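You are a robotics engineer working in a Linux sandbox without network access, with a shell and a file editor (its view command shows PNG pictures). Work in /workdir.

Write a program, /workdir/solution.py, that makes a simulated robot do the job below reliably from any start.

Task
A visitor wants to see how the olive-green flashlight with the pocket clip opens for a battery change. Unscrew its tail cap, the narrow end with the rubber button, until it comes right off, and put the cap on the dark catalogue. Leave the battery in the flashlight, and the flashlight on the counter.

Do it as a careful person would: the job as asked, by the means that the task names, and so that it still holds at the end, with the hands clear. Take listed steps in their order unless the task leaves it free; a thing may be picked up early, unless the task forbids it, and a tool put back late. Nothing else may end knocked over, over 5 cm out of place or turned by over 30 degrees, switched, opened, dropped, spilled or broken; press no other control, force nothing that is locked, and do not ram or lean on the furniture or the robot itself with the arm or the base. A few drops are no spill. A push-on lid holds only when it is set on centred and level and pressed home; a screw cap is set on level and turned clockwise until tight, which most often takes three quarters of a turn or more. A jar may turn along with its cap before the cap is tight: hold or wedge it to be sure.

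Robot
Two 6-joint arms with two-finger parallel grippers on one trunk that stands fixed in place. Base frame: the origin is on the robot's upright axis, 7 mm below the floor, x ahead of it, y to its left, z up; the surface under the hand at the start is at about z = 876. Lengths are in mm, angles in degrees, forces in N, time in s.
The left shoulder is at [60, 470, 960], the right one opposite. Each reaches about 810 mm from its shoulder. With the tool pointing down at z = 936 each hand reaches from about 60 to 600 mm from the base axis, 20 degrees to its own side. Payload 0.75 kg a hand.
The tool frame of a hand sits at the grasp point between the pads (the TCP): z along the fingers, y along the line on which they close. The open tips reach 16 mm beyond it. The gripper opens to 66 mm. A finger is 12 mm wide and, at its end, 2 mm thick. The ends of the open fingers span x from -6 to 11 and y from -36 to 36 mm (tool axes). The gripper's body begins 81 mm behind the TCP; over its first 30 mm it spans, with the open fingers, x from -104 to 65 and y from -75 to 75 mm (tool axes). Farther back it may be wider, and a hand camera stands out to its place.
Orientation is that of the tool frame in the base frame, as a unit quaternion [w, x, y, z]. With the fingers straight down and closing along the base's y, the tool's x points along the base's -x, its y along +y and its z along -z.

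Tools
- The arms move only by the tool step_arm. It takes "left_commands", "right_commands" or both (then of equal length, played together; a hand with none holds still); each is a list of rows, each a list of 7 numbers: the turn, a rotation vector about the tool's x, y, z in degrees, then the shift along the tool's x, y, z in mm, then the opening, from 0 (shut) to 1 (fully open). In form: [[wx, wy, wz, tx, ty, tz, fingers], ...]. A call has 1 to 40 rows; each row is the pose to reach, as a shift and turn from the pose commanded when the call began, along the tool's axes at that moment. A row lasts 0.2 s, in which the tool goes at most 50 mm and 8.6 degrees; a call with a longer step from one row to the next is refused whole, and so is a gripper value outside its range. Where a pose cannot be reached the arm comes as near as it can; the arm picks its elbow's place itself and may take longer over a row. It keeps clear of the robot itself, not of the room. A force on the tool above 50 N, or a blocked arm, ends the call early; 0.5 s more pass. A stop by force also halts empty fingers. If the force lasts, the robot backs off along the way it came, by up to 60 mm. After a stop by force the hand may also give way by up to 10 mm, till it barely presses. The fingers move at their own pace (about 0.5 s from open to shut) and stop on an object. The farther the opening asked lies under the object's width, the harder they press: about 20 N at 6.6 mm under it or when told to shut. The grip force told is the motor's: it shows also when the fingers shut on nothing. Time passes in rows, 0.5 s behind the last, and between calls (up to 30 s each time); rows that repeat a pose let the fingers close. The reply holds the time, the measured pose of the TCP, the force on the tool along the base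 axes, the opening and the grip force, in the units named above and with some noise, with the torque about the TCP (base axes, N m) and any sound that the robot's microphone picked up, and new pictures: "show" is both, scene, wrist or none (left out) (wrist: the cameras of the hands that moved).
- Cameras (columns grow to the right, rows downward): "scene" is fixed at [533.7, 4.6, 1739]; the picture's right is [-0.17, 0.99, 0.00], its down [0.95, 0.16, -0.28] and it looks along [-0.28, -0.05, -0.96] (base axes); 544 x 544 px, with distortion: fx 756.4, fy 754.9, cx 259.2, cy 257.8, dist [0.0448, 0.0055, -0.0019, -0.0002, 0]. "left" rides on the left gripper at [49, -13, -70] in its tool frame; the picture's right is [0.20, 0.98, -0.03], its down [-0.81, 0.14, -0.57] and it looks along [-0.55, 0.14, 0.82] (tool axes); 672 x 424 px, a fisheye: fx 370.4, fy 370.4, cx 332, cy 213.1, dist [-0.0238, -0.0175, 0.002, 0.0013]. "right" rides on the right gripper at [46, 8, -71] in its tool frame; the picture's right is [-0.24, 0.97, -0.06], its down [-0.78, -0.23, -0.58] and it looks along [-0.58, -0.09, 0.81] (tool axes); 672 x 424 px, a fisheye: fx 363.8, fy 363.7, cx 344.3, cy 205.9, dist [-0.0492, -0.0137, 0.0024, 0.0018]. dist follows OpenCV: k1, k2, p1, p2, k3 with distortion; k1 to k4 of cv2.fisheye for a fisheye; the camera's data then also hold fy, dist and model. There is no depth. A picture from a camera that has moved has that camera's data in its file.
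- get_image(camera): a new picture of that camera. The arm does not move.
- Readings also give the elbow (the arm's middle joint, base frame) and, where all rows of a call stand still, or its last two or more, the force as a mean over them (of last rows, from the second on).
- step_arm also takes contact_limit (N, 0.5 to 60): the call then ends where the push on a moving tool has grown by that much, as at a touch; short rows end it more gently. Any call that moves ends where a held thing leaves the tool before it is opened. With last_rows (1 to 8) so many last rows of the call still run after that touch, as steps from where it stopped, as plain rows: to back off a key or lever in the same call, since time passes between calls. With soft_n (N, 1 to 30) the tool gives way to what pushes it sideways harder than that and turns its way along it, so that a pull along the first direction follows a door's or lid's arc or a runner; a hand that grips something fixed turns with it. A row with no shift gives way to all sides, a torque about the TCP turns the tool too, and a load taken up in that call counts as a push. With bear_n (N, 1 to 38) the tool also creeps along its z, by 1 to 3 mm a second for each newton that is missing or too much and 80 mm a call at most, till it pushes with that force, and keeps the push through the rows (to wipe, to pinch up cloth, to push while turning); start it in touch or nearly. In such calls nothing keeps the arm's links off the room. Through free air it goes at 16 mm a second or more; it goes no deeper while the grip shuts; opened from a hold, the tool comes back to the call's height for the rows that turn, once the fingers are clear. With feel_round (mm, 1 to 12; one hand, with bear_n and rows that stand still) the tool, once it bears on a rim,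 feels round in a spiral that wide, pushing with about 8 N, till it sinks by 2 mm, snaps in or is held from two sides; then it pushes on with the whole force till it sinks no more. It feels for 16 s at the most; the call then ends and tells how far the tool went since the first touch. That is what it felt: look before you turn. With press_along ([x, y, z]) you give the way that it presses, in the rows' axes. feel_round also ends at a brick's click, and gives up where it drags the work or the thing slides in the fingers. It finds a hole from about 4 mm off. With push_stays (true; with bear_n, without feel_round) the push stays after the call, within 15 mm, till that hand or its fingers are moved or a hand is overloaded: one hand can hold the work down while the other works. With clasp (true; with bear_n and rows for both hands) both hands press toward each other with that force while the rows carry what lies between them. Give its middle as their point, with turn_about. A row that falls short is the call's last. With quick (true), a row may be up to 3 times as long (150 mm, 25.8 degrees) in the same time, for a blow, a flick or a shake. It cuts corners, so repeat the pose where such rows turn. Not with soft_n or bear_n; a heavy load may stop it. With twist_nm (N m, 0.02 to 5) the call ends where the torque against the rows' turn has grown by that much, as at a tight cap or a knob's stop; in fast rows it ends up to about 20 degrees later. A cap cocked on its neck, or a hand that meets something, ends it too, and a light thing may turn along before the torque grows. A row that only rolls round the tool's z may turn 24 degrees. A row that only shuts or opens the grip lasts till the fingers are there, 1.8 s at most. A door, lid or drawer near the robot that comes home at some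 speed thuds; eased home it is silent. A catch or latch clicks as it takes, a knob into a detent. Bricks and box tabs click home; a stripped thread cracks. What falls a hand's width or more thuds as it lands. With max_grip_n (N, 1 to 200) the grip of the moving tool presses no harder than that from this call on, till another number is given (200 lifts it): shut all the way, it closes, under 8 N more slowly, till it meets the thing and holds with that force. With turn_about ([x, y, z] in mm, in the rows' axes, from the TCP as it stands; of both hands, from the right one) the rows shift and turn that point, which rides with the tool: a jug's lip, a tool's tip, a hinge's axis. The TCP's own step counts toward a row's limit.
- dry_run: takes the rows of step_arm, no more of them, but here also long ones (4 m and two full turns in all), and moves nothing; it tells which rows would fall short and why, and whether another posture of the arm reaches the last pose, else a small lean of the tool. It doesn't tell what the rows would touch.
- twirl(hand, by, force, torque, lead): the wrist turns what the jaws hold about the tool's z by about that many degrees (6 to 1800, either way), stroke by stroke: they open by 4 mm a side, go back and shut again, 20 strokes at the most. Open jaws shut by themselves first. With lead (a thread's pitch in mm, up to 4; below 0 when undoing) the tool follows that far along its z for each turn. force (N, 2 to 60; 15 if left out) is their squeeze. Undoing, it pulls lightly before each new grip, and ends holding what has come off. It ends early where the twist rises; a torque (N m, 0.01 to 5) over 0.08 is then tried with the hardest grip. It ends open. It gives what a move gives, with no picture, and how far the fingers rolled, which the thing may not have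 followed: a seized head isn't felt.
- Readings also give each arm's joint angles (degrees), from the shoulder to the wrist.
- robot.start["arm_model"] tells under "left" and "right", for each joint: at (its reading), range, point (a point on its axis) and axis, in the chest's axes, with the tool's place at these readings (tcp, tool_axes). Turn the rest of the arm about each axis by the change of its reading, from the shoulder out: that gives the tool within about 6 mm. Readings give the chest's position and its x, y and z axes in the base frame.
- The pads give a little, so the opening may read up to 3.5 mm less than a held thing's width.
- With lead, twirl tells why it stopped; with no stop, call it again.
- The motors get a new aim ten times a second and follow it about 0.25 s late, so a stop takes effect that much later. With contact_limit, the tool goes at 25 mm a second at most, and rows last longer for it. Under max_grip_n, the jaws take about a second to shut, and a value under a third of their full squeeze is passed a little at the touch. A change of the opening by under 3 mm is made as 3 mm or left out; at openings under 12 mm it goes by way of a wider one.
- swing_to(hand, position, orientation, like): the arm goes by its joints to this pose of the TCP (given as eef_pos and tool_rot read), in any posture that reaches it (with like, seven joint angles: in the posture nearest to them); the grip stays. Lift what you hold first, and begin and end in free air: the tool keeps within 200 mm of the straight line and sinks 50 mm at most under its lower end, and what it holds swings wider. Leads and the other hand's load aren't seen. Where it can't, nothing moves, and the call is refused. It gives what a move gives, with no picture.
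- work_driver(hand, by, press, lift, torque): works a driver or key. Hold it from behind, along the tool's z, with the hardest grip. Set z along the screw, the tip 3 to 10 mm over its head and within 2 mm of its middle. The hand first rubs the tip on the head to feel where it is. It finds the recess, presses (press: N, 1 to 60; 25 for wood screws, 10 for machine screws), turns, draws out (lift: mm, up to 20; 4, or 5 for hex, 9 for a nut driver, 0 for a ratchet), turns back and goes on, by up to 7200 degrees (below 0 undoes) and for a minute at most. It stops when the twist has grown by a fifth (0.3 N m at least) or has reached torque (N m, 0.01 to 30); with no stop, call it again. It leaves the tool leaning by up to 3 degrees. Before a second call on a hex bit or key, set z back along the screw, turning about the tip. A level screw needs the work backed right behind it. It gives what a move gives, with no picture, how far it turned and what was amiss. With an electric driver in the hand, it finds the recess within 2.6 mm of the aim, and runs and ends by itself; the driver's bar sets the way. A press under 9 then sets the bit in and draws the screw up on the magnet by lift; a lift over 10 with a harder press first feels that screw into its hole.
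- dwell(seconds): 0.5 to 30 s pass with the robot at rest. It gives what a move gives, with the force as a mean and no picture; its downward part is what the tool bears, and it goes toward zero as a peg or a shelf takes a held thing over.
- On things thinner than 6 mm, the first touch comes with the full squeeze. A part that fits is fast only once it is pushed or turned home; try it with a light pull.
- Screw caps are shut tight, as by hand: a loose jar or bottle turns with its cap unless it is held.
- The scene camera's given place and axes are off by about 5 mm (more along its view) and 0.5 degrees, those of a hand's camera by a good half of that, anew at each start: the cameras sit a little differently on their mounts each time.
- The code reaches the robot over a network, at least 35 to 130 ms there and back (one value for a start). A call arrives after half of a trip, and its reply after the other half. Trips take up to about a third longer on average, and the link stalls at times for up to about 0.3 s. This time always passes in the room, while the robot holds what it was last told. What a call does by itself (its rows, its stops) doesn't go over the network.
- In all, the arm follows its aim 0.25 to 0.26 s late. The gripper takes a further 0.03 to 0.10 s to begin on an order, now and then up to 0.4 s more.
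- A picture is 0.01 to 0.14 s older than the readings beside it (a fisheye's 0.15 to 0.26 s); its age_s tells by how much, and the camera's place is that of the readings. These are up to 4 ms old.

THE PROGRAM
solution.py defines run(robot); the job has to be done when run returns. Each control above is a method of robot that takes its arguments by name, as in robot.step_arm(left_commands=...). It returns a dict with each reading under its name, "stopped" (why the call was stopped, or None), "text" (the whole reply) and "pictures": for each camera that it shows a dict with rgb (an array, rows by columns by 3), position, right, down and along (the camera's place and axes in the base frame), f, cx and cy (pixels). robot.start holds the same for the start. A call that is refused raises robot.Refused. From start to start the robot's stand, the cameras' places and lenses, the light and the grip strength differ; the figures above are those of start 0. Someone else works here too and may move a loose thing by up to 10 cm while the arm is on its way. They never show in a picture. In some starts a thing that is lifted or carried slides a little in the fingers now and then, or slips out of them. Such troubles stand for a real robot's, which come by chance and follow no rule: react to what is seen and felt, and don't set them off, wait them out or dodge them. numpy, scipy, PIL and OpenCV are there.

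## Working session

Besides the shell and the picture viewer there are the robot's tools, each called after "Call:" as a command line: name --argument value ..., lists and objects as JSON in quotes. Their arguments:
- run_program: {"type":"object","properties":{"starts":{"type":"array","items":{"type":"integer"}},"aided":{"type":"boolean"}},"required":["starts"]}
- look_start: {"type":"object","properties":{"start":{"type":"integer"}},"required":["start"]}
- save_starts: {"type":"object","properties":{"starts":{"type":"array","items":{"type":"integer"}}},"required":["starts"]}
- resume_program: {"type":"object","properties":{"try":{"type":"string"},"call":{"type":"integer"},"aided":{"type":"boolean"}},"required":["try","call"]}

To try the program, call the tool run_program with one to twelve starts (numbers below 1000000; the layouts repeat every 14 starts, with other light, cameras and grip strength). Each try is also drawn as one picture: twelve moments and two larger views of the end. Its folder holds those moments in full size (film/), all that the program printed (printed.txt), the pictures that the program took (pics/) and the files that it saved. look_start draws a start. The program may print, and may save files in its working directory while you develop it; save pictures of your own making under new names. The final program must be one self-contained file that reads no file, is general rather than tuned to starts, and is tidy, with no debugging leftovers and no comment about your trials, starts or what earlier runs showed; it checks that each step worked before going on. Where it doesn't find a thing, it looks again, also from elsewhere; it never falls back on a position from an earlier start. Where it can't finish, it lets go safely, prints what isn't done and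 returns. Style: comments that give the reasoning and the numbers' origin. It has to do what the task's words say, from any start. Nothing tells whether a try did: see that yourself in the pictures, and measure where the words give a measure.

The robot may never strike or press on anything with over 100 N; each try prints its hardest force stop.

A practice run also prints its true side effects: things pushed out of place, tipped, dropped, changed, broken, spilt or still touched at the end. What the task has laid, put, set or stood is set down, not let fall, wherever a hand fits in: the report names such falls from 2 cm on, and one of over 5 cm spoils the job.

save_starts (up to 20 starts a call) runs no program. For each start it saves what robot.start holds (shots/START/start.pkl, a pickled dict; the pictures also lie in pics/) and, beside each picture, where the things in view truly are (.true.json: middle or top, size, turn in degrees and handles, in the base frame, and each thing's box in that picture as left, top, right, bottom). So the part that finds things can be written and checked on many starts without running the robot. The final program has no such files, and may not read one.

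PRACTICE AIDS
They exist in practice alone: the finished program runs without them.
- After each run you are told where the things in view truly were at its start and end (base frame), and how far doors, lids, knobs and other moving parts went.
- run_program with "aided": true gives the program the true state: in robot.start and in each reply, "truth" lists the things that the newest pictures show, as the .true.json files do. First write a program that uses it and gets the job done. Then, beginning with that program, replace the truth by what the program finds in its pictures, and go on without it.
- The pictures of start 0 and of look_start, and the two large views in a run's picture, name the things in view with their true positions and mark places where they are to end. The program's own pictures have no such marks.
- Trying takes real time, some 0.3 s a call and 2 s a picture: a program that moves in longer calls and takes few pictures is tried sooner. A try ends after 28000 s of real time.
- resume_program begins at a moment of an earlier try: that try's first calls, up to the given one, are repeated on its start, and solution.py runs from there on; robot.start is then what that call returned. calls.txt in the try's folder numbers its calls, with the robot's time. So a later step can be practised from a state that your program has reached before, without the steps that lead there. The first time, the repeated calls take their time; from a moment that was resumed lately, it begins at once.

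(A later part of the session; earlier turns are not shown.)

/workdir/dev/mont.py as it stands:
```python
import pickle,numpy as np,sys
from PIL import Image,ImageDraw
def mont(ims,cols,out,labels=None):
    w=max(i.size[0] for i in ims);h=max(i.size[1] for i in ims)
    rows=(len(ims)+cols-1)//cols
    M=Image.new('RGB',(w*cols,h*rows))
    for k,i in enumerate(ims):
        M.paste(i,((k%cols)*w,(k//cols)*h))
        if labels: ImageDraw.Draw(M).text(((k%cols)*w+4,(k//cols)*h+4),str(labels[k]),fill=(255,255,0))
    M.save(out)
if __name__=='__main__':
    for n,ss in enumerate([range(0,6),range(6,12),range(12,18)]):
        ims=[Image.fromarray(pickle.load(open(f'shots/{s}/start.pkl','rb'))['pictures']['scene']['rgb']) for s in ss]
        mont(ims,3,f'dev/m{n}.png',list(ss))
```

View /workdir/dev/m0.png

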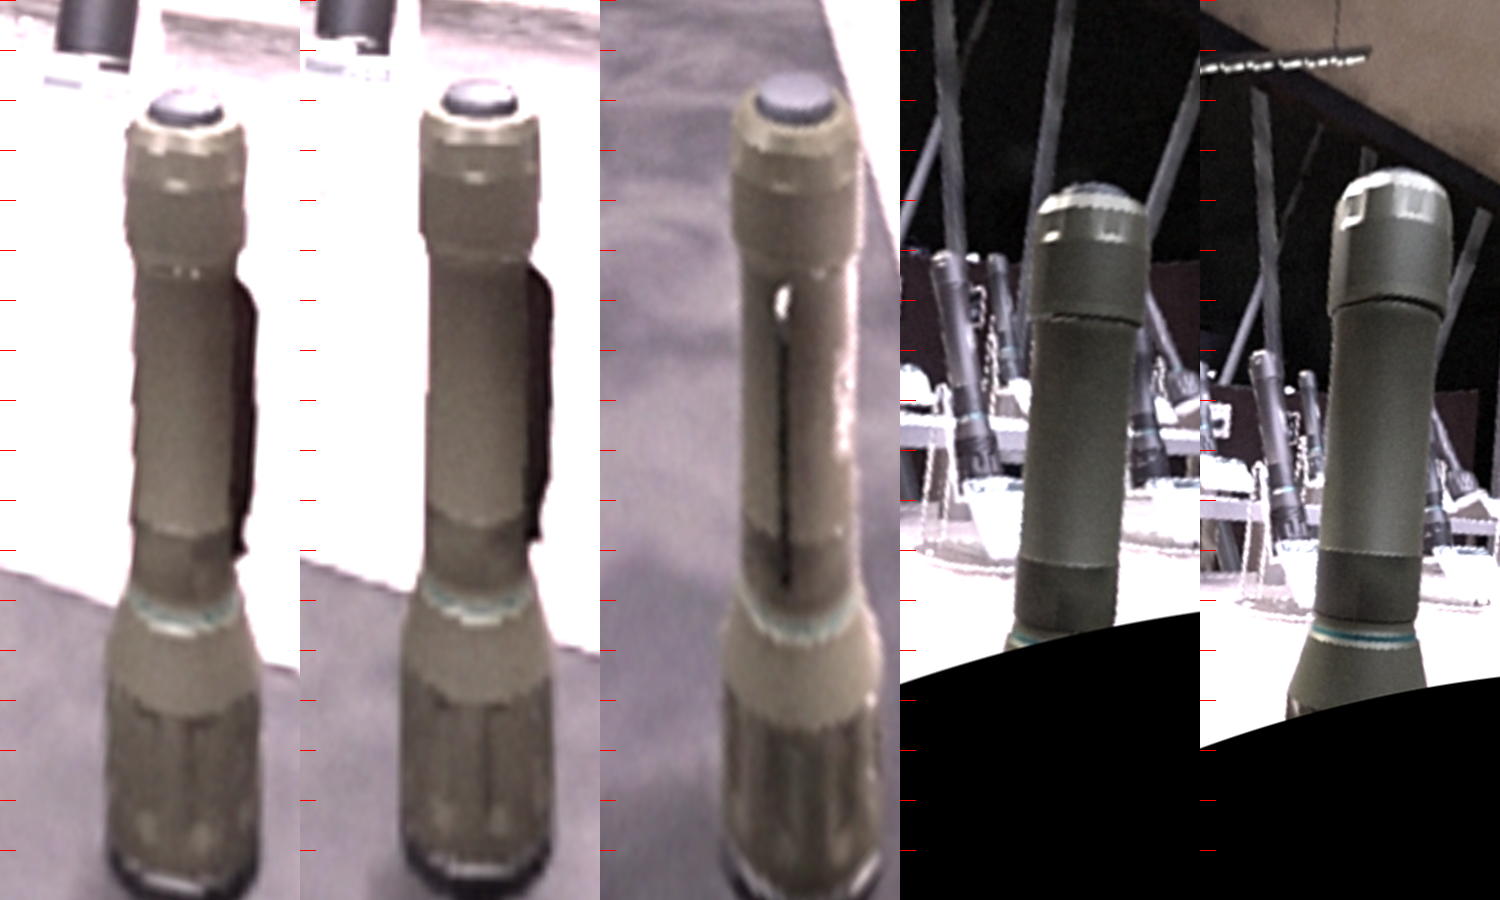

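```bash
mkdir -p /workdir/parts && cd /workdir && cat > parts/10_geometry.py <<'E'
import itertools

import cv2
import numpy as np
from scipy.optimize import least_squares
from scipy.spatial.transform import Rotation

UP = np.array([0.0, 0.0, 1.0])


# ---------------------------------------------------------------- geometry

def unit(v):
    return v / (np.linalg.norm(v, axis=-1, keepdims=True) + 1e-12)


def turn(vector):
    """Rotation matrix of a rotation vector in degrees."""
    return cv2.Rodrigues(np.radians(np.asarray(vector, float)))[0]


def turn_vector(rot):
    return np.degrees(Rotation.from_matrix(rot).as_rotvec())


def rot_y(angle):
    return turn([0, angle, 0])


def rot_z(angle):
    return turn([0, 0, angle])


def angle_between(a, b):
    return float(np.degrees(np.arctan2(np.linalg.norm(np.cross(a, b)), np.dot(a, b))))


def align(a, b):
    """The least rotation that takes direction a to direction b."""
    return turn(unit(np.cross(a, b)) * angle_between(a, b))


def across(v, axis):
    """The part of v that is square to the unit vector axis."""
    return v - axis * np.sum(v * axis, axis=-1, keepdims=True)


def bearing(v):
    return float(np.degrees(np.arctan2(v[1], v[0])))


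class Pose:
    """A frame: place p and axes R (columns)."""

    def __init__(self, p, R):
        self.p, self.R = np.array(p, float), np.array(R, float)

    def __matmul__(self, other):
        return Pose(self.p + self.R @ other.p, self.R @ other.R)

    def inverse(self):
        return Pose(-self.R.T @ self.p, self.R.T)

    def at(self, points):
        return self.p + np.asarray(points, float) @ self.R.T

    def shifted(self, by):
        return Pose(self.p + by, self.R)

    def turned(self, rot, about):
        return Pose(about + rot @ (self.p - about), rot @ self.R)

    def toward(self, other, share):
        return Pose(self.p + share * (other.p - self.p),
                    self.R @ turn(share * turn_vector(self.R.T @ other.R)))

    @property
    def z(self):
        return self.R[:, 2]


E
cat > parts/20_vision.py <<'E'
# ---------------------------------------------------------------- pictures

def ramp(x, low, high):
    return np.clip((x - low) / (high - low), 0, 1)


class Picture:
    """One picture with its lens, its place and its colour maps."""

    def __init__(self, data):
        self.data = data
        axes = np.array([data["right"], data["down"], data["along"]], float).T
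        self.pose = Pose(data["position"], Rotation.from_matrix(axes).as_matrix())
        self.rgb = np.asarray(data["rgb"], np.float32)
        self.log = np.log(cv2.GaussianBlur(self.rgb, (0, 0), 0.7) + 12)
        # Colour is judged by ratios of the channels, which shading hardly
        # changes. The darker third of a picture (robot, mat) is grey, and so
        # gives this camera's colour cast.
        smooth = cv2.GaussianBlur(self.rgb, (0, 0), 1.2) + 2
        red, green, blue = np.moveaxis(np.log(smooth), 2, 0)
        self.light = smooth.mean(2)
        low, high = np.percentile(self.light[self.light > 16], [2, 35])
        grey = (self.light >= low) & (self.light <= high)
        self.yellow = (red + green) / 2 - blue
        self.green = green - red
        self.yellow -= np.median(self.yellow[grey])
        self.green -= np.median(self.green[grey])
        # Olive is a dark yellow. Carpet and wood are redder, lids lighter.
        self.olive = (ramp(self.yellow, 0.06, 0.18)
                      * ramp(self.green + 0.15 * self.yellow, -0.07, -0.02)
                      * ramp(self.green, 0.30, 0.18)
                      * ramp(self.light, 125, 85) * ramp(self.light, 7, 13))

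    def project(self, points):
        x, y, z = np.moveaxis((points - self.pose.p) @ self.pose.R, -1, 0)
        k = self.data["dist"]
        if self.data["model"] == "fisheye":
            r = np.hypot(x, y) + 1e-9
            t = np.arctan2(r, z)
            t2 = np.minimum(t * t, 1.5)
            t = t * (1 + t2 * (k[0] + t2 * (k[1] + t2 * (k[2] + t2 * k[3]))))
            u, v = x / r * t, y / r * t
        else:
            a, b = x / np.maximum(z, 1), y / np.maximum(z, 1)
            r2 = np.minimum(a * a + b * b, 2)
            radial = 1 + r2 * (k[0] + r2 * (k[1] + r2 * k[4]))
            u = a * radial + 2 * k[2] * a * b + k[3] * (r2 + 2 * a * a)
            v = b * radial + 2 * k[3] * a * b + k[2] * (r2 + 2 * b * b)
        return np.stack([self.data["cx"] + self.data["f"] * u,
                         self.data["cy"] + self.data["fy"] * v], -1)

    def rays(self, pixels):
        uv = ((np.reshape(pixels, (-1, 2)) - [self.data["cx"], self.data["cy"]])
              / [self.data["f"], self.data["fy"]])
        lens = cv2.fisheye if self.data["model"] == "fisheye" else cv2
        flat = lens.undistortPoints(uv[:, None], np.eye(3), np.array(self.data["dist"], float))
        return unit(np.c_[flat.reshape(-1, 2), np.ones(len(uv))]) @ self.pose.R.T

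    def shows(self, pixels, margin=0):
        size = np.array(self.light.shape[::-1]) - 1
        return np.all((pixels >= margin) & (pixels <= size - margin), axis=-1)

    @staticmethod
    def sample(image, pixels):
        """Values of image at an (n, m, 2) array of pixels; 0 outside."""
        return cv2.remap(image, pixels.astype(np.float32), None, cv2.INTER_LINEAR)


# ---------------------------------------------------------------- the flashlight's outline

# (height, radius) from the lens end, in shares of the length from the lens to
# the cap's top; measured on side views. The length itself is found by looking.
BODY = [(0.03, 0.104), (0.25, 0.104), (0.35, 0.079), (0.37, 0.071), (0.825, 0.071)]
CAP = [(0.826, 0.085), (0.93, 0.085), (0.98, 0.080), (1.0, 0.065)]
BUTTON = (1.008, 0.053)
WHOLE = BODY + CAP


def outline(picture, pose, length, profile):
    """Points of the outline that the camera sees, in the thing's own frame,
    and for each the direction in the picture that leads out of the olive."""
    height, radius = np.array(profile).T * length
    eye = pose.inverse().at(picture.pose.p)
    toward, off_axis = np.arctan2(eye[1], eye[0]), np.hypot(eye[0], eye[1]) + 1e-6

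    def ring(h, r, a):
        return np.stack(np.broadcast_arrays(r * np.cos(toward + a), r * np.sin(toward + a), h), -1)

    def see(points):
        return picture.project(pose.at(points))

    # Candidates: each rim, and on each cone the two lines that a ray grazes.
    around = np.linspace(0, 2 * np.pi, 36, endpoint=False)
    points = [ring(h, r, around) for h, r in zip(height, radius)]
    onward = [ring(h, r, around + 0.02) for h, r in zip(height, radius)]
    solid = np.zeros(np.array(picture.light.shape) * 2, np.uint8)
    for i in range(len(height) - 1):
        steps = int((height[i + 1] - height[i]) / 2.5)
        slope = (radius[i + 1] - radius[i]) / (height[i + 1] - height[i])
        graze = (radius[i] + slope * (eye[2] - height[i])) / off_axis
        h = np.linspace(height[i], height[i + 1], steps + 2)
        r = np.interp(h, height, radius)
        discs = see(ring(h[:, None], r[:, None], around)).clip(-2000, 2000)
        for k in range(0, steps + 1, 3):
            hull = cv2.convexHull(np.int32(discs[k:k + 4].reshape(-1, 2) * 32))
            cv2.fillConvexPoly(solid, hull, 1, shift=4)
        if steps and abs(graze) < 1:
            for a in (np.arccos(graze), -np.arccos(graze)):
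                points.append(ring(h[1:-1], r[1:-1], a))
                onward.append(ring(h[1:-1] + 0.3, r[1:-1] + 0.3 * slope, a))
    points, onward = np.concatenate(points), np.concatenate(onward)
    pixels = see(points)
    normals = unit(see(onward) - pixels)[:, ::-1] * [1, -1]
    # Those with the thing on one side only belong to the outline.
    sides = picture.sample(solid, 2 * (pixels[:, None] + normals[:, None] * [[1.3], [-1.3]]))
    normals[sides[:, 0] > 0] *= -1
    keep = (sides[:, 0] != sides[:, 1]) & picture.shows(pixels, 4)
    points, normals = points[keep], normals[keep]
    # From above, the grey button is a sharp ring inside the cap.
    if profile[-1] == CAP[-1] and eye[2] - length > 0.7 * off_axis:
        button = ring(BUTTON[0] * length, BUTTON[1] * length, around)
        pixels = see(button)
        points = np.r_[points, button]
        normals = np.r_[normals, unit(pixels.mean(0) - pixels)]
    return points, normals


def find_edges(picture, pixels, normals, span):
    """How far along each normal the olive ends (pixels), and how clearly."""
    steps = np.arange(-span - 4, span + 4.1, 0.5)
    line = pixels[:, None] + normals[:, None] * steps[:, None]
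    olive = cv2.blur(picture.sample(picture.olive, line), (7, 1))
    colour = picture.sample(picture.log, line)
    inside, outside = olive[:, 3:-13], olive[:, 13:-3]
    # The olive map tells which edge is meant, the sharper colours where it is.
    change = np.linalg.norm(colour[:, 10:-6] - colour[:, 6:-10], axis=2)
    clear = np.maximum(inside - outside, 0)
    best = np.argmax(clear * (0.25 + np.sqrt(change)), axis=1)
    return steps[8:-8][best], clear[np.arange(len(best)), best]


def best_overlap(picture, feet, axes, length, profile):
    """Rates many placings at once: olive inside, none just outside."""
    height, radius = np.array(profile).T * length
    h = np.linspace(height[0] + 2, height[-1] - 4, 14)
    r = np.interp(h, height, radius)
    middle = feet[:, None] + axes[:, None] * h[:, None]
    side = unit(np.cross(axes, feet - picture.pose.p))[:, None]
    # The ends count too, or the thing could slide along itself.
    sight = unit(middle[:, [0, -1]] - picture.pose.p)
    beyond = unit(across(axes[:, None], sight)) * np.array([[-1], [1]])
    steep = np.abs(np.sum(sight * axes[:, None], -1, keepdims=True))
    ends = middle[:, [0, -1]] + beyond * (7 + steep * r[[0, -1], None])

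    def olive(points):
        return picture.sample(picture.olive, picture.project(points)).mean(1)

    inner = sum(olive(middle + side * (k * r)[:, None]) for k in (-0.7, 0, 0.7)) / 3
    outer = sum(olive(middle + side * (k * r)[:, None]) for k in (-1.35, 1.35)) / 2
    return inner - outer - 0.25 * olive(ends)


def fit_outline(picture, guess, length, profile=WHOLE, shift=25.0, tilt=8.0):
    """Pose of the thing (origin at the lens, z toward the tail) near a guess
    that is good to about shift mm and tilt degrees, and the share of the
    outline that the picture bears out."""
    middle = np.array([0, 0, (profile[0][0] + profile[-1][0]) / 2 * length])
    # Coarse: ever narrower random placings round the best ones so far.
    random = np.random.default_rng(0)
    spread = np.array([shift] * 3 + [np.radians(tilt)] * 3)
    best = np.zeros((1, 6))
    for narrow, count in ((0.8, 8000), (0.3, 3000), (0.15, 2000), (0.06, 1500)):
        tries = best[random.integers(len(best), size=count)] + narrow * random.normal(size=(count, 6))
        axes = unit(guess.z + across(tries[:, 3:] * spread[3:], guess.z))
        centres = guess.at(middle) + tries[:, :3] * spread[:3]
        score = best_overlap(picture, centres - axes * middle[2], axes, length, profile)
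        order = np.argsort(0.01 * np.sum(tries ** 2, axis=1) - score)
        best = tries[order[:20]]
    rot = align(guess.z, axes[order[0]]) @ guess.R
    pose = Pose(centres[order[0]] - rot @ middle, rot)

    # Fine: pull the outline onto the edges. The clip, glints and fingers hide
    # or falsify some of them, so far-off edges count for little.
    support = 0.0
    for reach in (4.0, 3.0, 2.0, 1.5, 1.5):
        per_mm = picture.data["f"] / np.linalg.norm(pose.at(middle) - picture.pose.p)
        points, normals = outline(picture, pose, length, profile)
        if len(points) < 12:
            return pose, 0.0
        pixels = picture.project(pose.at(points))
        offset, clear = find_edges(picture, pixels, normals, max(3, round(reach * per_mm)))
        edges = pixels + normals * offset[:, None]
        weight = ramp(clear, 0.15, 0.5)
        slack = max(0.7, 0.2 * reach * per_mm)

        def moved(x, pose=pose):
            return pose.turned(turn(pose.R[:, :2] @ x[3:]), pose.at(middle)).shifted(x[:3])

        def misses(x):
            return np.sum((picture.project(moved(x).at(points)) - edges) * normals, axis=1)

        def residuals(x):
            miss, new = misses(x) / slack, moved(x)
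            return np.r_[weight * np.sign(miss) * np.sqrt(np.log1p(miss ** 2)),
                         1.5 * (new.at(middle) - guess.at(middle)) / shift,
                         1.5 * (new.z - guess.z) / np.radians(tilt)]

        x = least_squares(residuals, np.zeros(5), method="lm", max_nfev=120).x
        support = float(np.mean((clear > 0.25) & (np.abs(misses(x)) < max(1.2, 0.6 * per_mm))))
        pose = moved(x)
    return pose, support


E
cat > dev/v.py <<'E'
import sys,glob,pickle,json,time; sys.path.insert(0,'/workdir/dev')
from mont import mont,Image
for _f in sorted(glob.glob('/workdir/parts/[1-8]*.py')): exec(compile(open(_f).read(),_f,'exec'))
np.set_printoptions(precision=1,suppress=True,linewidth=170)
def truth(d,name):
    for t in d['truth']:
        if t['name']==name: return t
def draw(pic,pose,L,profile=None,crop=True,size=260,olive=False):
    profile=profile or WHOLE
    im=(255*(pic.rgb/255.)**0.55).astype(np.uint8)
    if olive: im=np.dstack([(pic.olive*255).astype(np.uint8)]*3)
    pts,n=outline(pic,pose,L,profile);px=pic.project(pose.at(pts))
    if crop and len(px):
        c=(px.min(0)+px.max(0))/2;h=(px.max(0)-px.min(0)).max()/2+14;k=size/(2*h)
        im=cv2.warpAffine(im,np.array([[k,0,-(c[0]-h)*k],[0,k,-(c[1]-h)*k]]),(size,size));px=(px-c+h)*k
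    im=im.copy()
    for u in px: cv2.circle(im,tuple(int(round(x)) for x in u),1,(255,0,0),-1)
    return Image.fromarray(im)
E
cat > dev/t_fit.py <<'E'
from v import *
ims=[];lab=[];out={}
for run in ('009_start8','009_start13','004_start2','006_start1','003_start0'):
  out[run]=[]
  for i,e in enumerate(pickle.load(open(f'runs/{run}/log.pkl','rb'))):
    d=e[1];cam=list(d['pictures'])[0]
    t=truth(d,'slim clip flashlight')
    if cam=='scene' or not t: continue
    pic=Picture(d['pictures'][cam]);L=t['size'][2]/0.824
    g=Pose([*t['centre'][:2],t['foot_top_z'][0]],np.eye(3))
    t0=time.time();p,s=fit_outline(pic,g,L)
    print(run,i,p.p-g.p,p.at([0,0,L])-g.at([0,0,L]),np.degrees(p.z[:2]),round(s,2),round(time.time()-t0,2), np.round(e[2][cam+'_joint angles']) if len(e)>2 else '')
    out[run].append((cam,pic.pose.p,pic.pose.R,p.p,p.z,g.p,L,e[2] if len(e)>2 else None))
    if i%4==0 or run[:3]!='009': ims.append(draw(pic,p,L));lab.append(f'{run} {i} {s:.2f}')
mont(ims[:24],6,'dev/m0.png',lab)
pickle.dump(out,open('dev/fits.pkl','wb'))
E
python3 dev/t_fit.py
```

```text
009_start8 0 [  7.6 -20.4  -4.3] [ 14.4 -19.7  -4.5] [2.6 0.3] 0.66 0.19 [-114.   -3.    0.   75.   28.   92. -157.]
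009_start8 1 [  8.1 -20.   -7. ] [ 11.1 -17.1  -7.1] [1.2 1.1] 0.68 0.14 [-105.    5.    0.   58.   17.  103. -148.]
009_start8 2 [  7.2 -22.8 -19.3] [  6.5 -19.6 -19.3] [-0.3  1.3] 0.67 0.14 [-102.    1.    0.   64.    8.  108. -113.]
009_start8 3 [ -0.4 -17.2 -16.9] [ -6.7 -11.  -17.1] [-2.5  2.4] 0.44 0.16 [-88.   6.   0.  64.  -0. 113. -89.]
009_start8 4 [  3.4 -26.3 -24.8] [ 23.6 -41.1 -26.9] [ 7.9 -5.8] 0.58 0.11 [-84. -16.   0.  87.  -6.  95. -77.]
009_start8 5 [ -8.  -18.9  -5.3] [ -6.5 -21.2  -5.3] [ 0.6 -0.9] 0.79 0.1 [-81. -23.   0.  91.  -5. 100. -47.]
009_start8 6 [ -8.6 -21.1 -10.8] [ -3.9 -33.5 -11.4] [ 1.8 -4.9] 0.76 0.11 [-99. -33.   0. 102.  13.  97. -44.]
009_start8 7 [ -9.  -18.4  -6.1] [ -6.5 -27.5  -6.4] [ 1.  -3.5] 0.82 0.11 [-88. -34.   0. 102.   5.  95. -38.]
009_start8 8 [ -9.1 -15.3  -7.9] [ -8.1 -16.5  -7.9] [ 0.4 -0.5] 0.72 0.12 [-86. -18.   0.  86.   4. 106. -33.]
009_start8 9 [ -9.9 -11.1 -10.6] [-10.4  -8.1 -10.6] [-0.2  1.2] 0.64 0.1 [-70. -10.   0.  76.  -0. 114.   8.]
009_start8 10 [-5.7 -1.6 -6.8] [-10.1  -2.7  -6.9] [-1.7 -0.4] 0.61 0.12 [-62.  -8.   0.  79.  -3. 104.  44.]
009_start8 11 [ -9.   -4.5 -14.7] [ -4.4   4.3 -15. ] [1.8 3.4] 0.5 0.11 [-61.  -1.   0.  67.  -0. 112.  60.]
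009_start8 12 [ -5.6  -2.9 -14.5] [ -2.2   3.6 -14.6] [1.3 2.5] 0.54 0.14 [-58.  -7.   0.  78.  -3.  96.  82.]
009_start8 13 [ -0.9  -0.4 -10.4] [ -5.4   0.1 -10.5] [-1.8  0.2] 0.62 0.11 [-60.  -2.   0.  69.  -1. 101.  91.]
009_start8 14 [ 2.8 -0.8 -8.7] [-8.4 -0.3 -9.1] [-4.4  0.2] 0.62 0.12 [-60.   3.   0.  69.  -6.  98. 108.]
009_start8 15 [  3.3  -0.7 -10.2] [ -0.4   2.4 -10.3] [-1.4  1.2] 0.58 0.11 [-66.  22.   0.  38.  -2. 117. 126.]
009_start13 0 [ -1.8  -3.  -17.2] [  1.4   3.7 -17.5] [1.4 3. ] 0.73 0.12 [  18.   37.    0.   36.   23.   85. -142.]
009_start13 1 [  3.4  -7.9 -15.8] [  3.4   5.9 -16.5] [0.  6.1] 0.7 0.1 [  25.   41.    0.   30.   13.   93. -107.]
009_start13 2 [  2.4  -7.3 -16.8] [  3.4   2.5 -17.2] [0.4 4.3] 0.71 0.09 [ 24.  29.   0.  53.  13.  84. -93.]
009_start13 3 [  6.9 -12.1 -14.5] [  7.5  -4.7 -14.7] [0.3 3.3] 0.68 0.14 [ 26.  32.   0.  38.   7.  98. -80.]
009_start13 4 [  9.3 -13.   -5.8] [ 6.7 -7.6 -5.9] [-1.2  2.3] 0.69 0.11 [ 38.  32.   0.  42.  -7.  92. -70.]
009_start13 5 [  7.5  -8.4 -17.2] [  9.1   1.6 -17.6] [0.7 4.4] 0.8 0.13 [ 32.  10.   0.  81.   7.  70. -43.]
009_start13 6 [ 12.1 -14.9 -10.9] [ 12.6  -4.2 -11.4] [0.2 4.6] 0.72 0.1 [ 39.  22.   0.  57.  -5.  89. -40.]
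009_start13 7 [  8.1 -14.1 -13.7] [  9.4  -2.9 -14.2] [0.5 4.9] 0.77 0.11 [ 34.  27.   0.  51.   4.  92. -40.]
009_start13 8 [  7.4 -11.1 -17.7] [  8.7  -1.  -18.1] [0.6 4.4] 0.75 0.09 [ 32.  12.   0.  77.   9.  76. -33.]
009_start13 9 [ 11.6 -10.2 -16.6] [ 14.5   1.7 -17.2] [1.3 5.2] 0.79 0.09 [ 36.  12.   0.  76.   2.  76. -30.]
009_start13 10 [  9.2 -16.3 -12.4] [  7.9  -7.5 -12.7] [-0.6  3.9] 0.69 0.1 [ 36.  34.   0.  35.   4. 104. -27.]
009_start13 11 [ 11.9 -17.  -12.3] [ 11.1  -7.6 -12.6] [-0.4  4.1] 0.69 0.12 [ 40.  35.   0.  34.  -2. 107. -18.]
009_start13 12 [  9.2 -15.5  -7.6] [ 6.7 -7.4 -7.9] [-1.1  3.5] 0.74 0.1 [ 41.  39.   0.  31.  -0. 104.  -3.]
009_start13 13 [  8.6 -15.4  -4.9] [ 8.8 -6.1 -5.2] [0.1 4.1] 0.87 0.09 [44. 36.  0. 40. -4. 99. -0.]
009_start13 14 [  2.3 -10.6 -15.3] [  8.2  -1.7 -15.8] [2.6 3.9] 0.72 0.1 [40. 13.  0. 78. 16. 62. 48.]
009_start13 15 [  6.4 -13.5 -14. ] [  8.2  -6.  -14.2] [0.8 3.3] 0.74 0.1 [43. 14.  0. 71.  8. 67. 56.]
004_start2 0 [ 27.9 -15.7 -39.9] [  0.5 -14.5 -42.5] [-10.8   0.5] 0.57 0.08 [-81.  12.   0.  45.   0. 123. -81.]
004_start2 1 [ 28.3 -13.3 -53. ] [ -0.1 -11.1 -55.8] [-11.2   0.9] 0.52 0.1 [-81.   6.   0.  70.   0. 106. -81.]
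004_start2 2 [  2.3  -7.6 -60.5] [  4.5  -2.9 -60.6] [0.9 1.9] 0.28 0.11 [ -81.    6.    0.   70.   -0.  106. -126.]
004_start2 3 [ 23.2 -23.7 -56.7] [  7.7   5.1 -60.4] [-6.1 11.3] 0.57 0.11 [ -81.    6.    0.   70.   -0.  106. -171.]
004_start2 4 [ 16.5 -12.6   3.9] [ 8.3 -5.6  3.5] [-3.3  2.8] 0.66 0.11 [-81.   6.   0.  70.  -0. 106. -81.]
004_start2 5 [ 26.9 -11.6 -46.2] [ -0.9 -13.6 -48.9] [-11.   -0.8] 0.45 0.14 [-81.   4.   0.  70.  -0. 106. -81.]
006_start1 0 [ 40.  -25.6   6. ] [ 1.2 -1.1 -2.3] [-16.9  10.7] 0.52 0.09 [40. 19.  0. 66.  0. 56. -0.]
006_start1 1 [ 0.2 -4.7 -2.3] [ -4.4 -13.   -2.6] [-2.  -3.7] 0.72 0.12 [40. 19.  0. 92.  0. 15. -0.]
006_start1 2 [-11.6  -2.4  -1.5] [ -8.4 -17.3  -2.3] [ 1.4 -6.5] 0.69 0.1 [ 40.  22.   0. 102.   0. -14.   0.]
006_start1 3 [ 14.3 -25.6  11.8] [ 13.1 -32.4  11.6] [-0.5 -3. ] 0.26 0.12 [ 40.  29.   0.  94.   1. -13.  -0.]
006_start1 5 [-4.4 -9.4 -0.4] [-16.4 -10.3  -1. ] [-5.2 -0.4] 0.27 0.1 [ 40.  29.   0.  94.  -0. -13.   0.]
006_start1 6 [ 15.3 -26.9  14.5] [ 17.7 -35.9  14.2] [ 1.  -3.9] 0.31 0.11 [ 40.  29.   0.  94.   0. -13.   0.]
003_start0 0 [ 15.3   1.8 -12.8] [ 13.9   6.9 -12.9] [-0.6  2.3] 0.75 0.09 
003_start0 1 [10.3  0.4 -1. ] [ 4.3  3.5 -1.2] [-2.6  1.3] 0.6 0.11 
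003_start0 2 [ 8.9  1.9 -3.4] [ 8.9  9.3 -3.6] [-0.   3.2] 0.57 0.11 
003_start0 3 [ 7.2  3.8 -3. ] [ 6.1 11.  -3.2] [-0.5  3.2] 0.71 0.09 
003_start0 4 [6.3 5.6 2.4] [-31.1 -31.2  -8.7] [-16.5 -16.2] 0.37 0.16 
003_start0 5 [ 34.9  18.4 -60.7] [ -9.6  -4.8 -70.8] [-19.7 -10.2] 0.25 0.13 
003_start0 6 [ 58.2  13.5 -13.4] [ 34.6   7.  -15.7] [-10.4  -2.9] 0.35 0.11 
003_start0 7 [ 9.5  1.9 -3.3] [10.2  9.6 -3.6] [0.3 3.4] 0.58 0.14 
```

View /workdir/dev/m0.png

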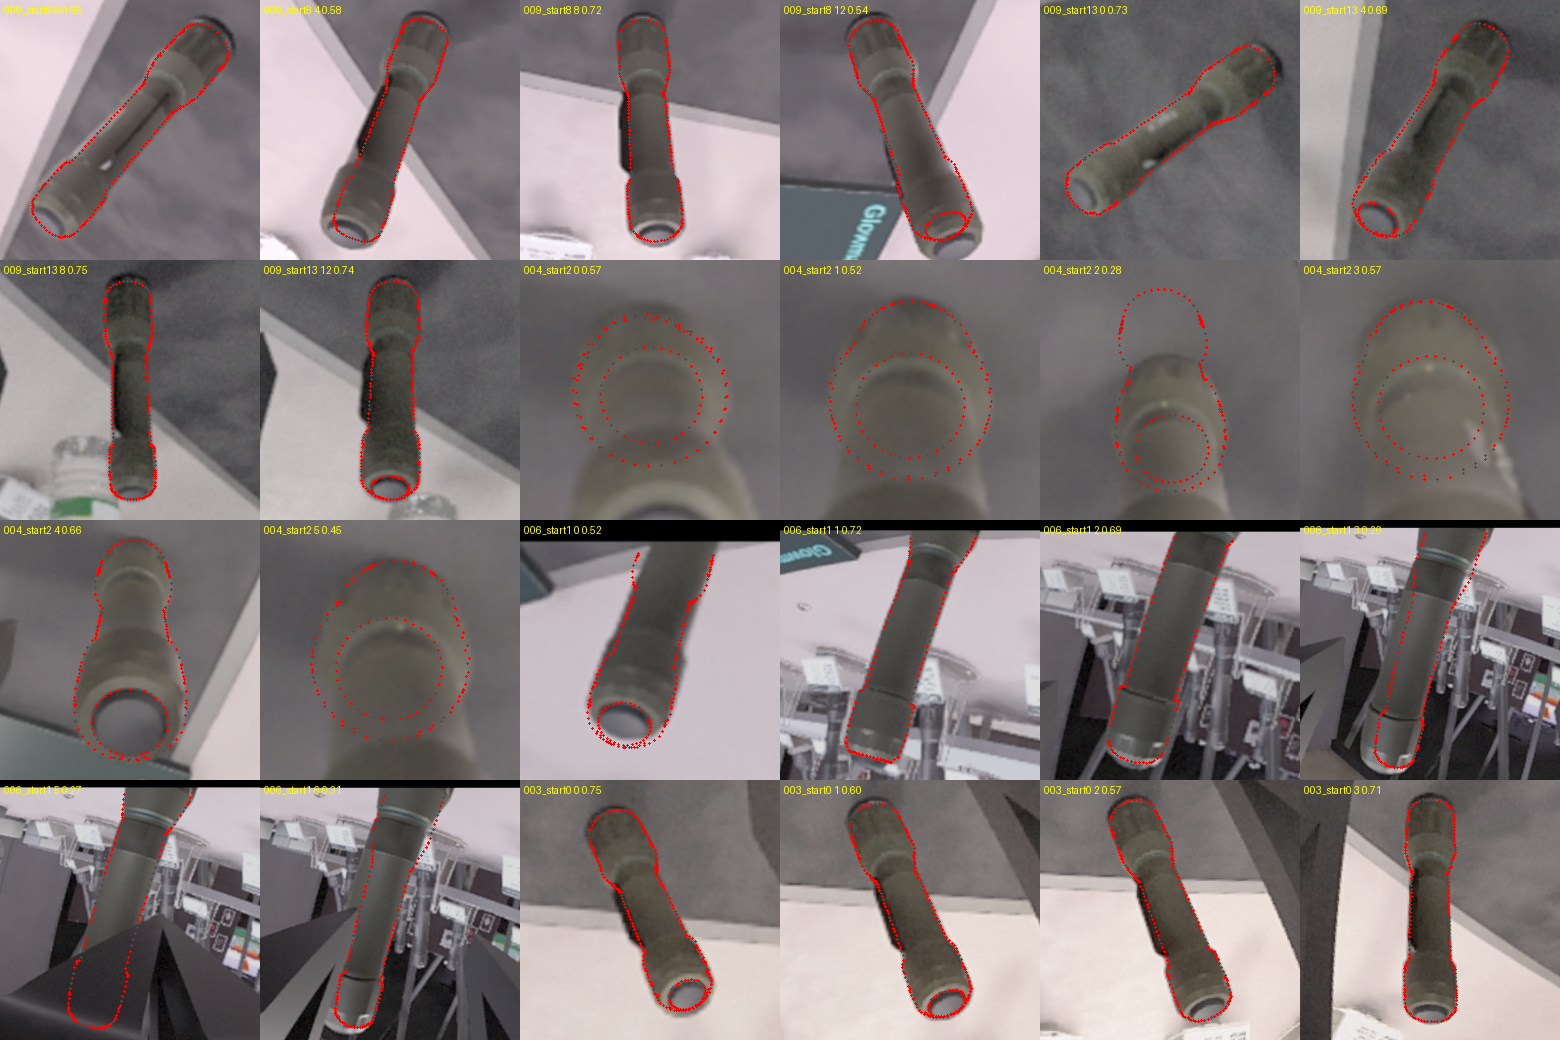

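```bash
cd /workdir && cat > dev/t_col.py <<'E'
from v import *
np.set_printoptions(precision=2)
def row(run,i,r,c0,c1,st=3):
    d=pickle.load(open(f'runs/{run}/log.pkl','rb'))[i][1];pic=Picture(list(d['pictures'].values())[0])
    print(run,i);print(' v',pic.light[r,c0:c1:st].astype(int));print(' y',(100*pic.yellow[r,c0:c1:st]).astype(int));print(' g',(100*pic.green[r,c0:c1:st]).astype(int))
    return pic
ims=[]
for a in (('006_start1',3,130,215,305),('006_start1',3,340,150,400,10),('004_start2',1,100,300,370,2),('009_start8',12,150,200,450,8),('003_start0',2,280,400,480,2)):
    p=row(*a)
    if a[2]!=340: ims.append(Image.fromarray(np.clip(np.dstack([p.olive*255,p.yellow*600,p.light]),0,255).astype(np.uint8)))
mont(ims,2,'dev/m0.png')
for s in range(20):
    d=pickle.load(open(f'shots/{s}/start.pkl','rb'));pic=Picture(d['pictures']['scene'])
    t=[x for x in json.load(open(f'shots/{s}/pics/000_scene.true.json'))['things'] if x['name'].startswith('slim clip')][0]
    if 'box' not in t: continue
    l,tp,r,b=t['box'];sl=np.s_[tp:b,l:r];m=pic.yellow[sl]>.5*np.percentile(pic.yellow[sl],98)
    print(s,[np.percentile(x[sl][m],[10,50,90]) for x in (pic.yellow,pic.green,pic.light)])
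E
python3 dev/t_col.py
```

```text
006_start1 3
 v [18 55 61 43 41 33 34 34 35 37 37 36 36 34 32 30 28 27 26 26 27 32 38 57 63 59 55 88 75 49]
 y [-1 -5 -6 -6  1  9 11 10  8  9  8  6  7  9  9  9 12 13 14 14 14 13 12  2 -7 -8 -3  0  0  0]
 g [-17  -2   0   0   1   1   1   3   4   5   5   5   5   3   1   0   1   2   2   1   0   0  -1   0   2   1   0   0  -3  -3]
006_start1 3
 v [50 51 51 51 50 49 47 45 46 40 41 43 42 36 30 10 10  6 11 12 14 52 12 12 11]
 y [ 17  17  16  16  17  17  19  19  16  17  18  17  18  18  15 -11  -7   9   4   6   5  -3   6   0   1]
 g [-10  -9 -10  -9  -9 -10 -10  -9  -9 -10  -9  -9  -9  -9 -10  -4  -7 -13  -7  -4  -3   2  -6  -4  -8]
004_start2 1
 v [51 51 52 52 50 48 46 44 41 39 38 37 36 36 35 35 35 35 34 34 35 35 37 38 41 45 49 54 61 63 61 55 50 50 50]
 y [-3 -4 -4 -2  3  9 13 16 16 17 17 18 19 17 15 15 14 14 15 16 16 17 18 18 17 16 16 16 14 14 12  6  0 -2 -1]
 g [ 2  2  2  1  1  1  2  1  1  0 -1 -1  0  0  0  0  0  1  0  0  0  0 -2 -2 -2 -2 -2 -2 -2 -1  0  0  0  0  0]
009_start8 12
 v [ 70  70  71  72  69  66  63  60  62  62  61  61  63  64  62  57  54  52  55  59  56  53  56  55  54 133 135 195 195 195 196 202]
 y [-1 -1 -1 -2 -1 -2 -3 -2 -2 -3 -3 -3 -3 -3 -4 -3 -4 -4 -4 -3 -3 -3 -3 -3 -4  1  1  1  1  1  2  2]
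 g [ 0  0  0  0  0  0  0  0 -1 -1  0  0  0  0  1  0  2  1  1  0  0  3  2  3  1  0  0 -3 -3 -3 -4 -3]
003_start0 2
 v [203 203 202 201 201 201 202 203 204 207 197 114  28  11  12  16  21  25  28  30  31  32  32  31  31  32  32  31  30  41 115 196 209 209 209 208 209 208 208 208]
 y [ 1  2  1  1  1  1  2  2  2  1  1  2 15 37 34 34 30 30 29 26 25 27 29 27 27 26 25 26 26 16  3  1  1  2  2  2  2  2  2  2]
 g [  0   0   0   0   0   0   0   0   0   0   1   0 -15 -39 -32 -13  -5  -3  -4  -5  -3  -1  -2  -5  -6  -6  -6  -5  -7  -5   0   1   1   0   0   0   0   0   0   0]
0 [array([0.13, 0.17, 0.21]), array([-0.03, -0.01,  0.01]), array([38.26, 55.12, 75.17])]
1 [array([0.1 , 0.13, 0.16]), array([-0.03,  0.  ,  0.02]), array([34.66, 43.4 , 74.69])]
2 [array([0.11, 0.15, 0.18]), array([-0.02,  0.02,  0.05]), array([28.12, 34.17, 40.24])]
3 [array([0.16, 0.21, 0.25]), array([-0.06, -0.03,  0.01]), array([21.49, 37.39, 57.59])]
4 [array([0.11, 0.16, 0.2 ]), array([-0.04, -0.03, -0.01]), array([29.53, 37.26, 46.7 ])]
5 [array([0.11, 0.15, 0.16]), array([-0.01,  0.01,  0.03]), array([33.22, 39.6 , 47.46])]
6 [array([0.12, 0.16, 0.19]), array([-0.05, -0.01,  0.01]), array([28.82, 35.35, 43.2 ])]
7 [array([0.15, 0.2 , 0.26]), array([-0.04, -0.01,  0.  ]), array([32.71, 40.11, 58.08])]
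8 [array([0.14, 0.18, 0.22]), array([-0.01, -0.  ,  0.02]), array([26.7 , 31.06, 36.39])]
9 [array([0.15, 0.22, 0.26]), array([-0.05, -0.03, -0.  ]), array([27.06, 34.74, 45.67])]
10 [array([0.13, 0.18, 0.23]), array([-0.04, -0.02,  0.02]), array([33.2 , 40.58, 60.77])]
11 [array([0.13, 0.17, 0.22]), array([-0.05, -0.03, -0.  ]), array([25.79, 34.38, 52.21])]
12 [array([0.15, 0.2 , 0.25]), array([-0.06, -0.04, -0.02]), array([26.93, 34.21, 53.14])]
13 [array([0.12, 0.16, 0.2 ]), array([-0.03, -0.01,  0.01]), array([41.82, 60.99, 84.57])]
14 [array([0.12, 0.17, 0.2 ]), array([-0.03, -0.01,  0.01]), array([31.97, 39.8 , 63.97])]
15 [array([0.16, 0.21, 0.26]), array([-0.08, -0.04, -0.01]), array([25.28, 29.82, 48.73])]
16 [array([0.12, 0.17, 0.21]), array([-0.01,  0.02,  0.03]), array([24.  , 29.23, 35.89])]
17 [array([0.14, 0.19, 0.23]), array([-0.04,  0.01,  0.04]), array([26.69, 35.42, 44.03])]
18 [array([0.13, 0.17, 0.2 ]), array([-0.02,  0.01,  0.04]), array([25.72, 31.19, 35.81])]
19 [array([0.14, 0.19, 0.24]), array([-0.05, -0.02,  0.01]), array([28.99, 33.93, 38.95])]
```

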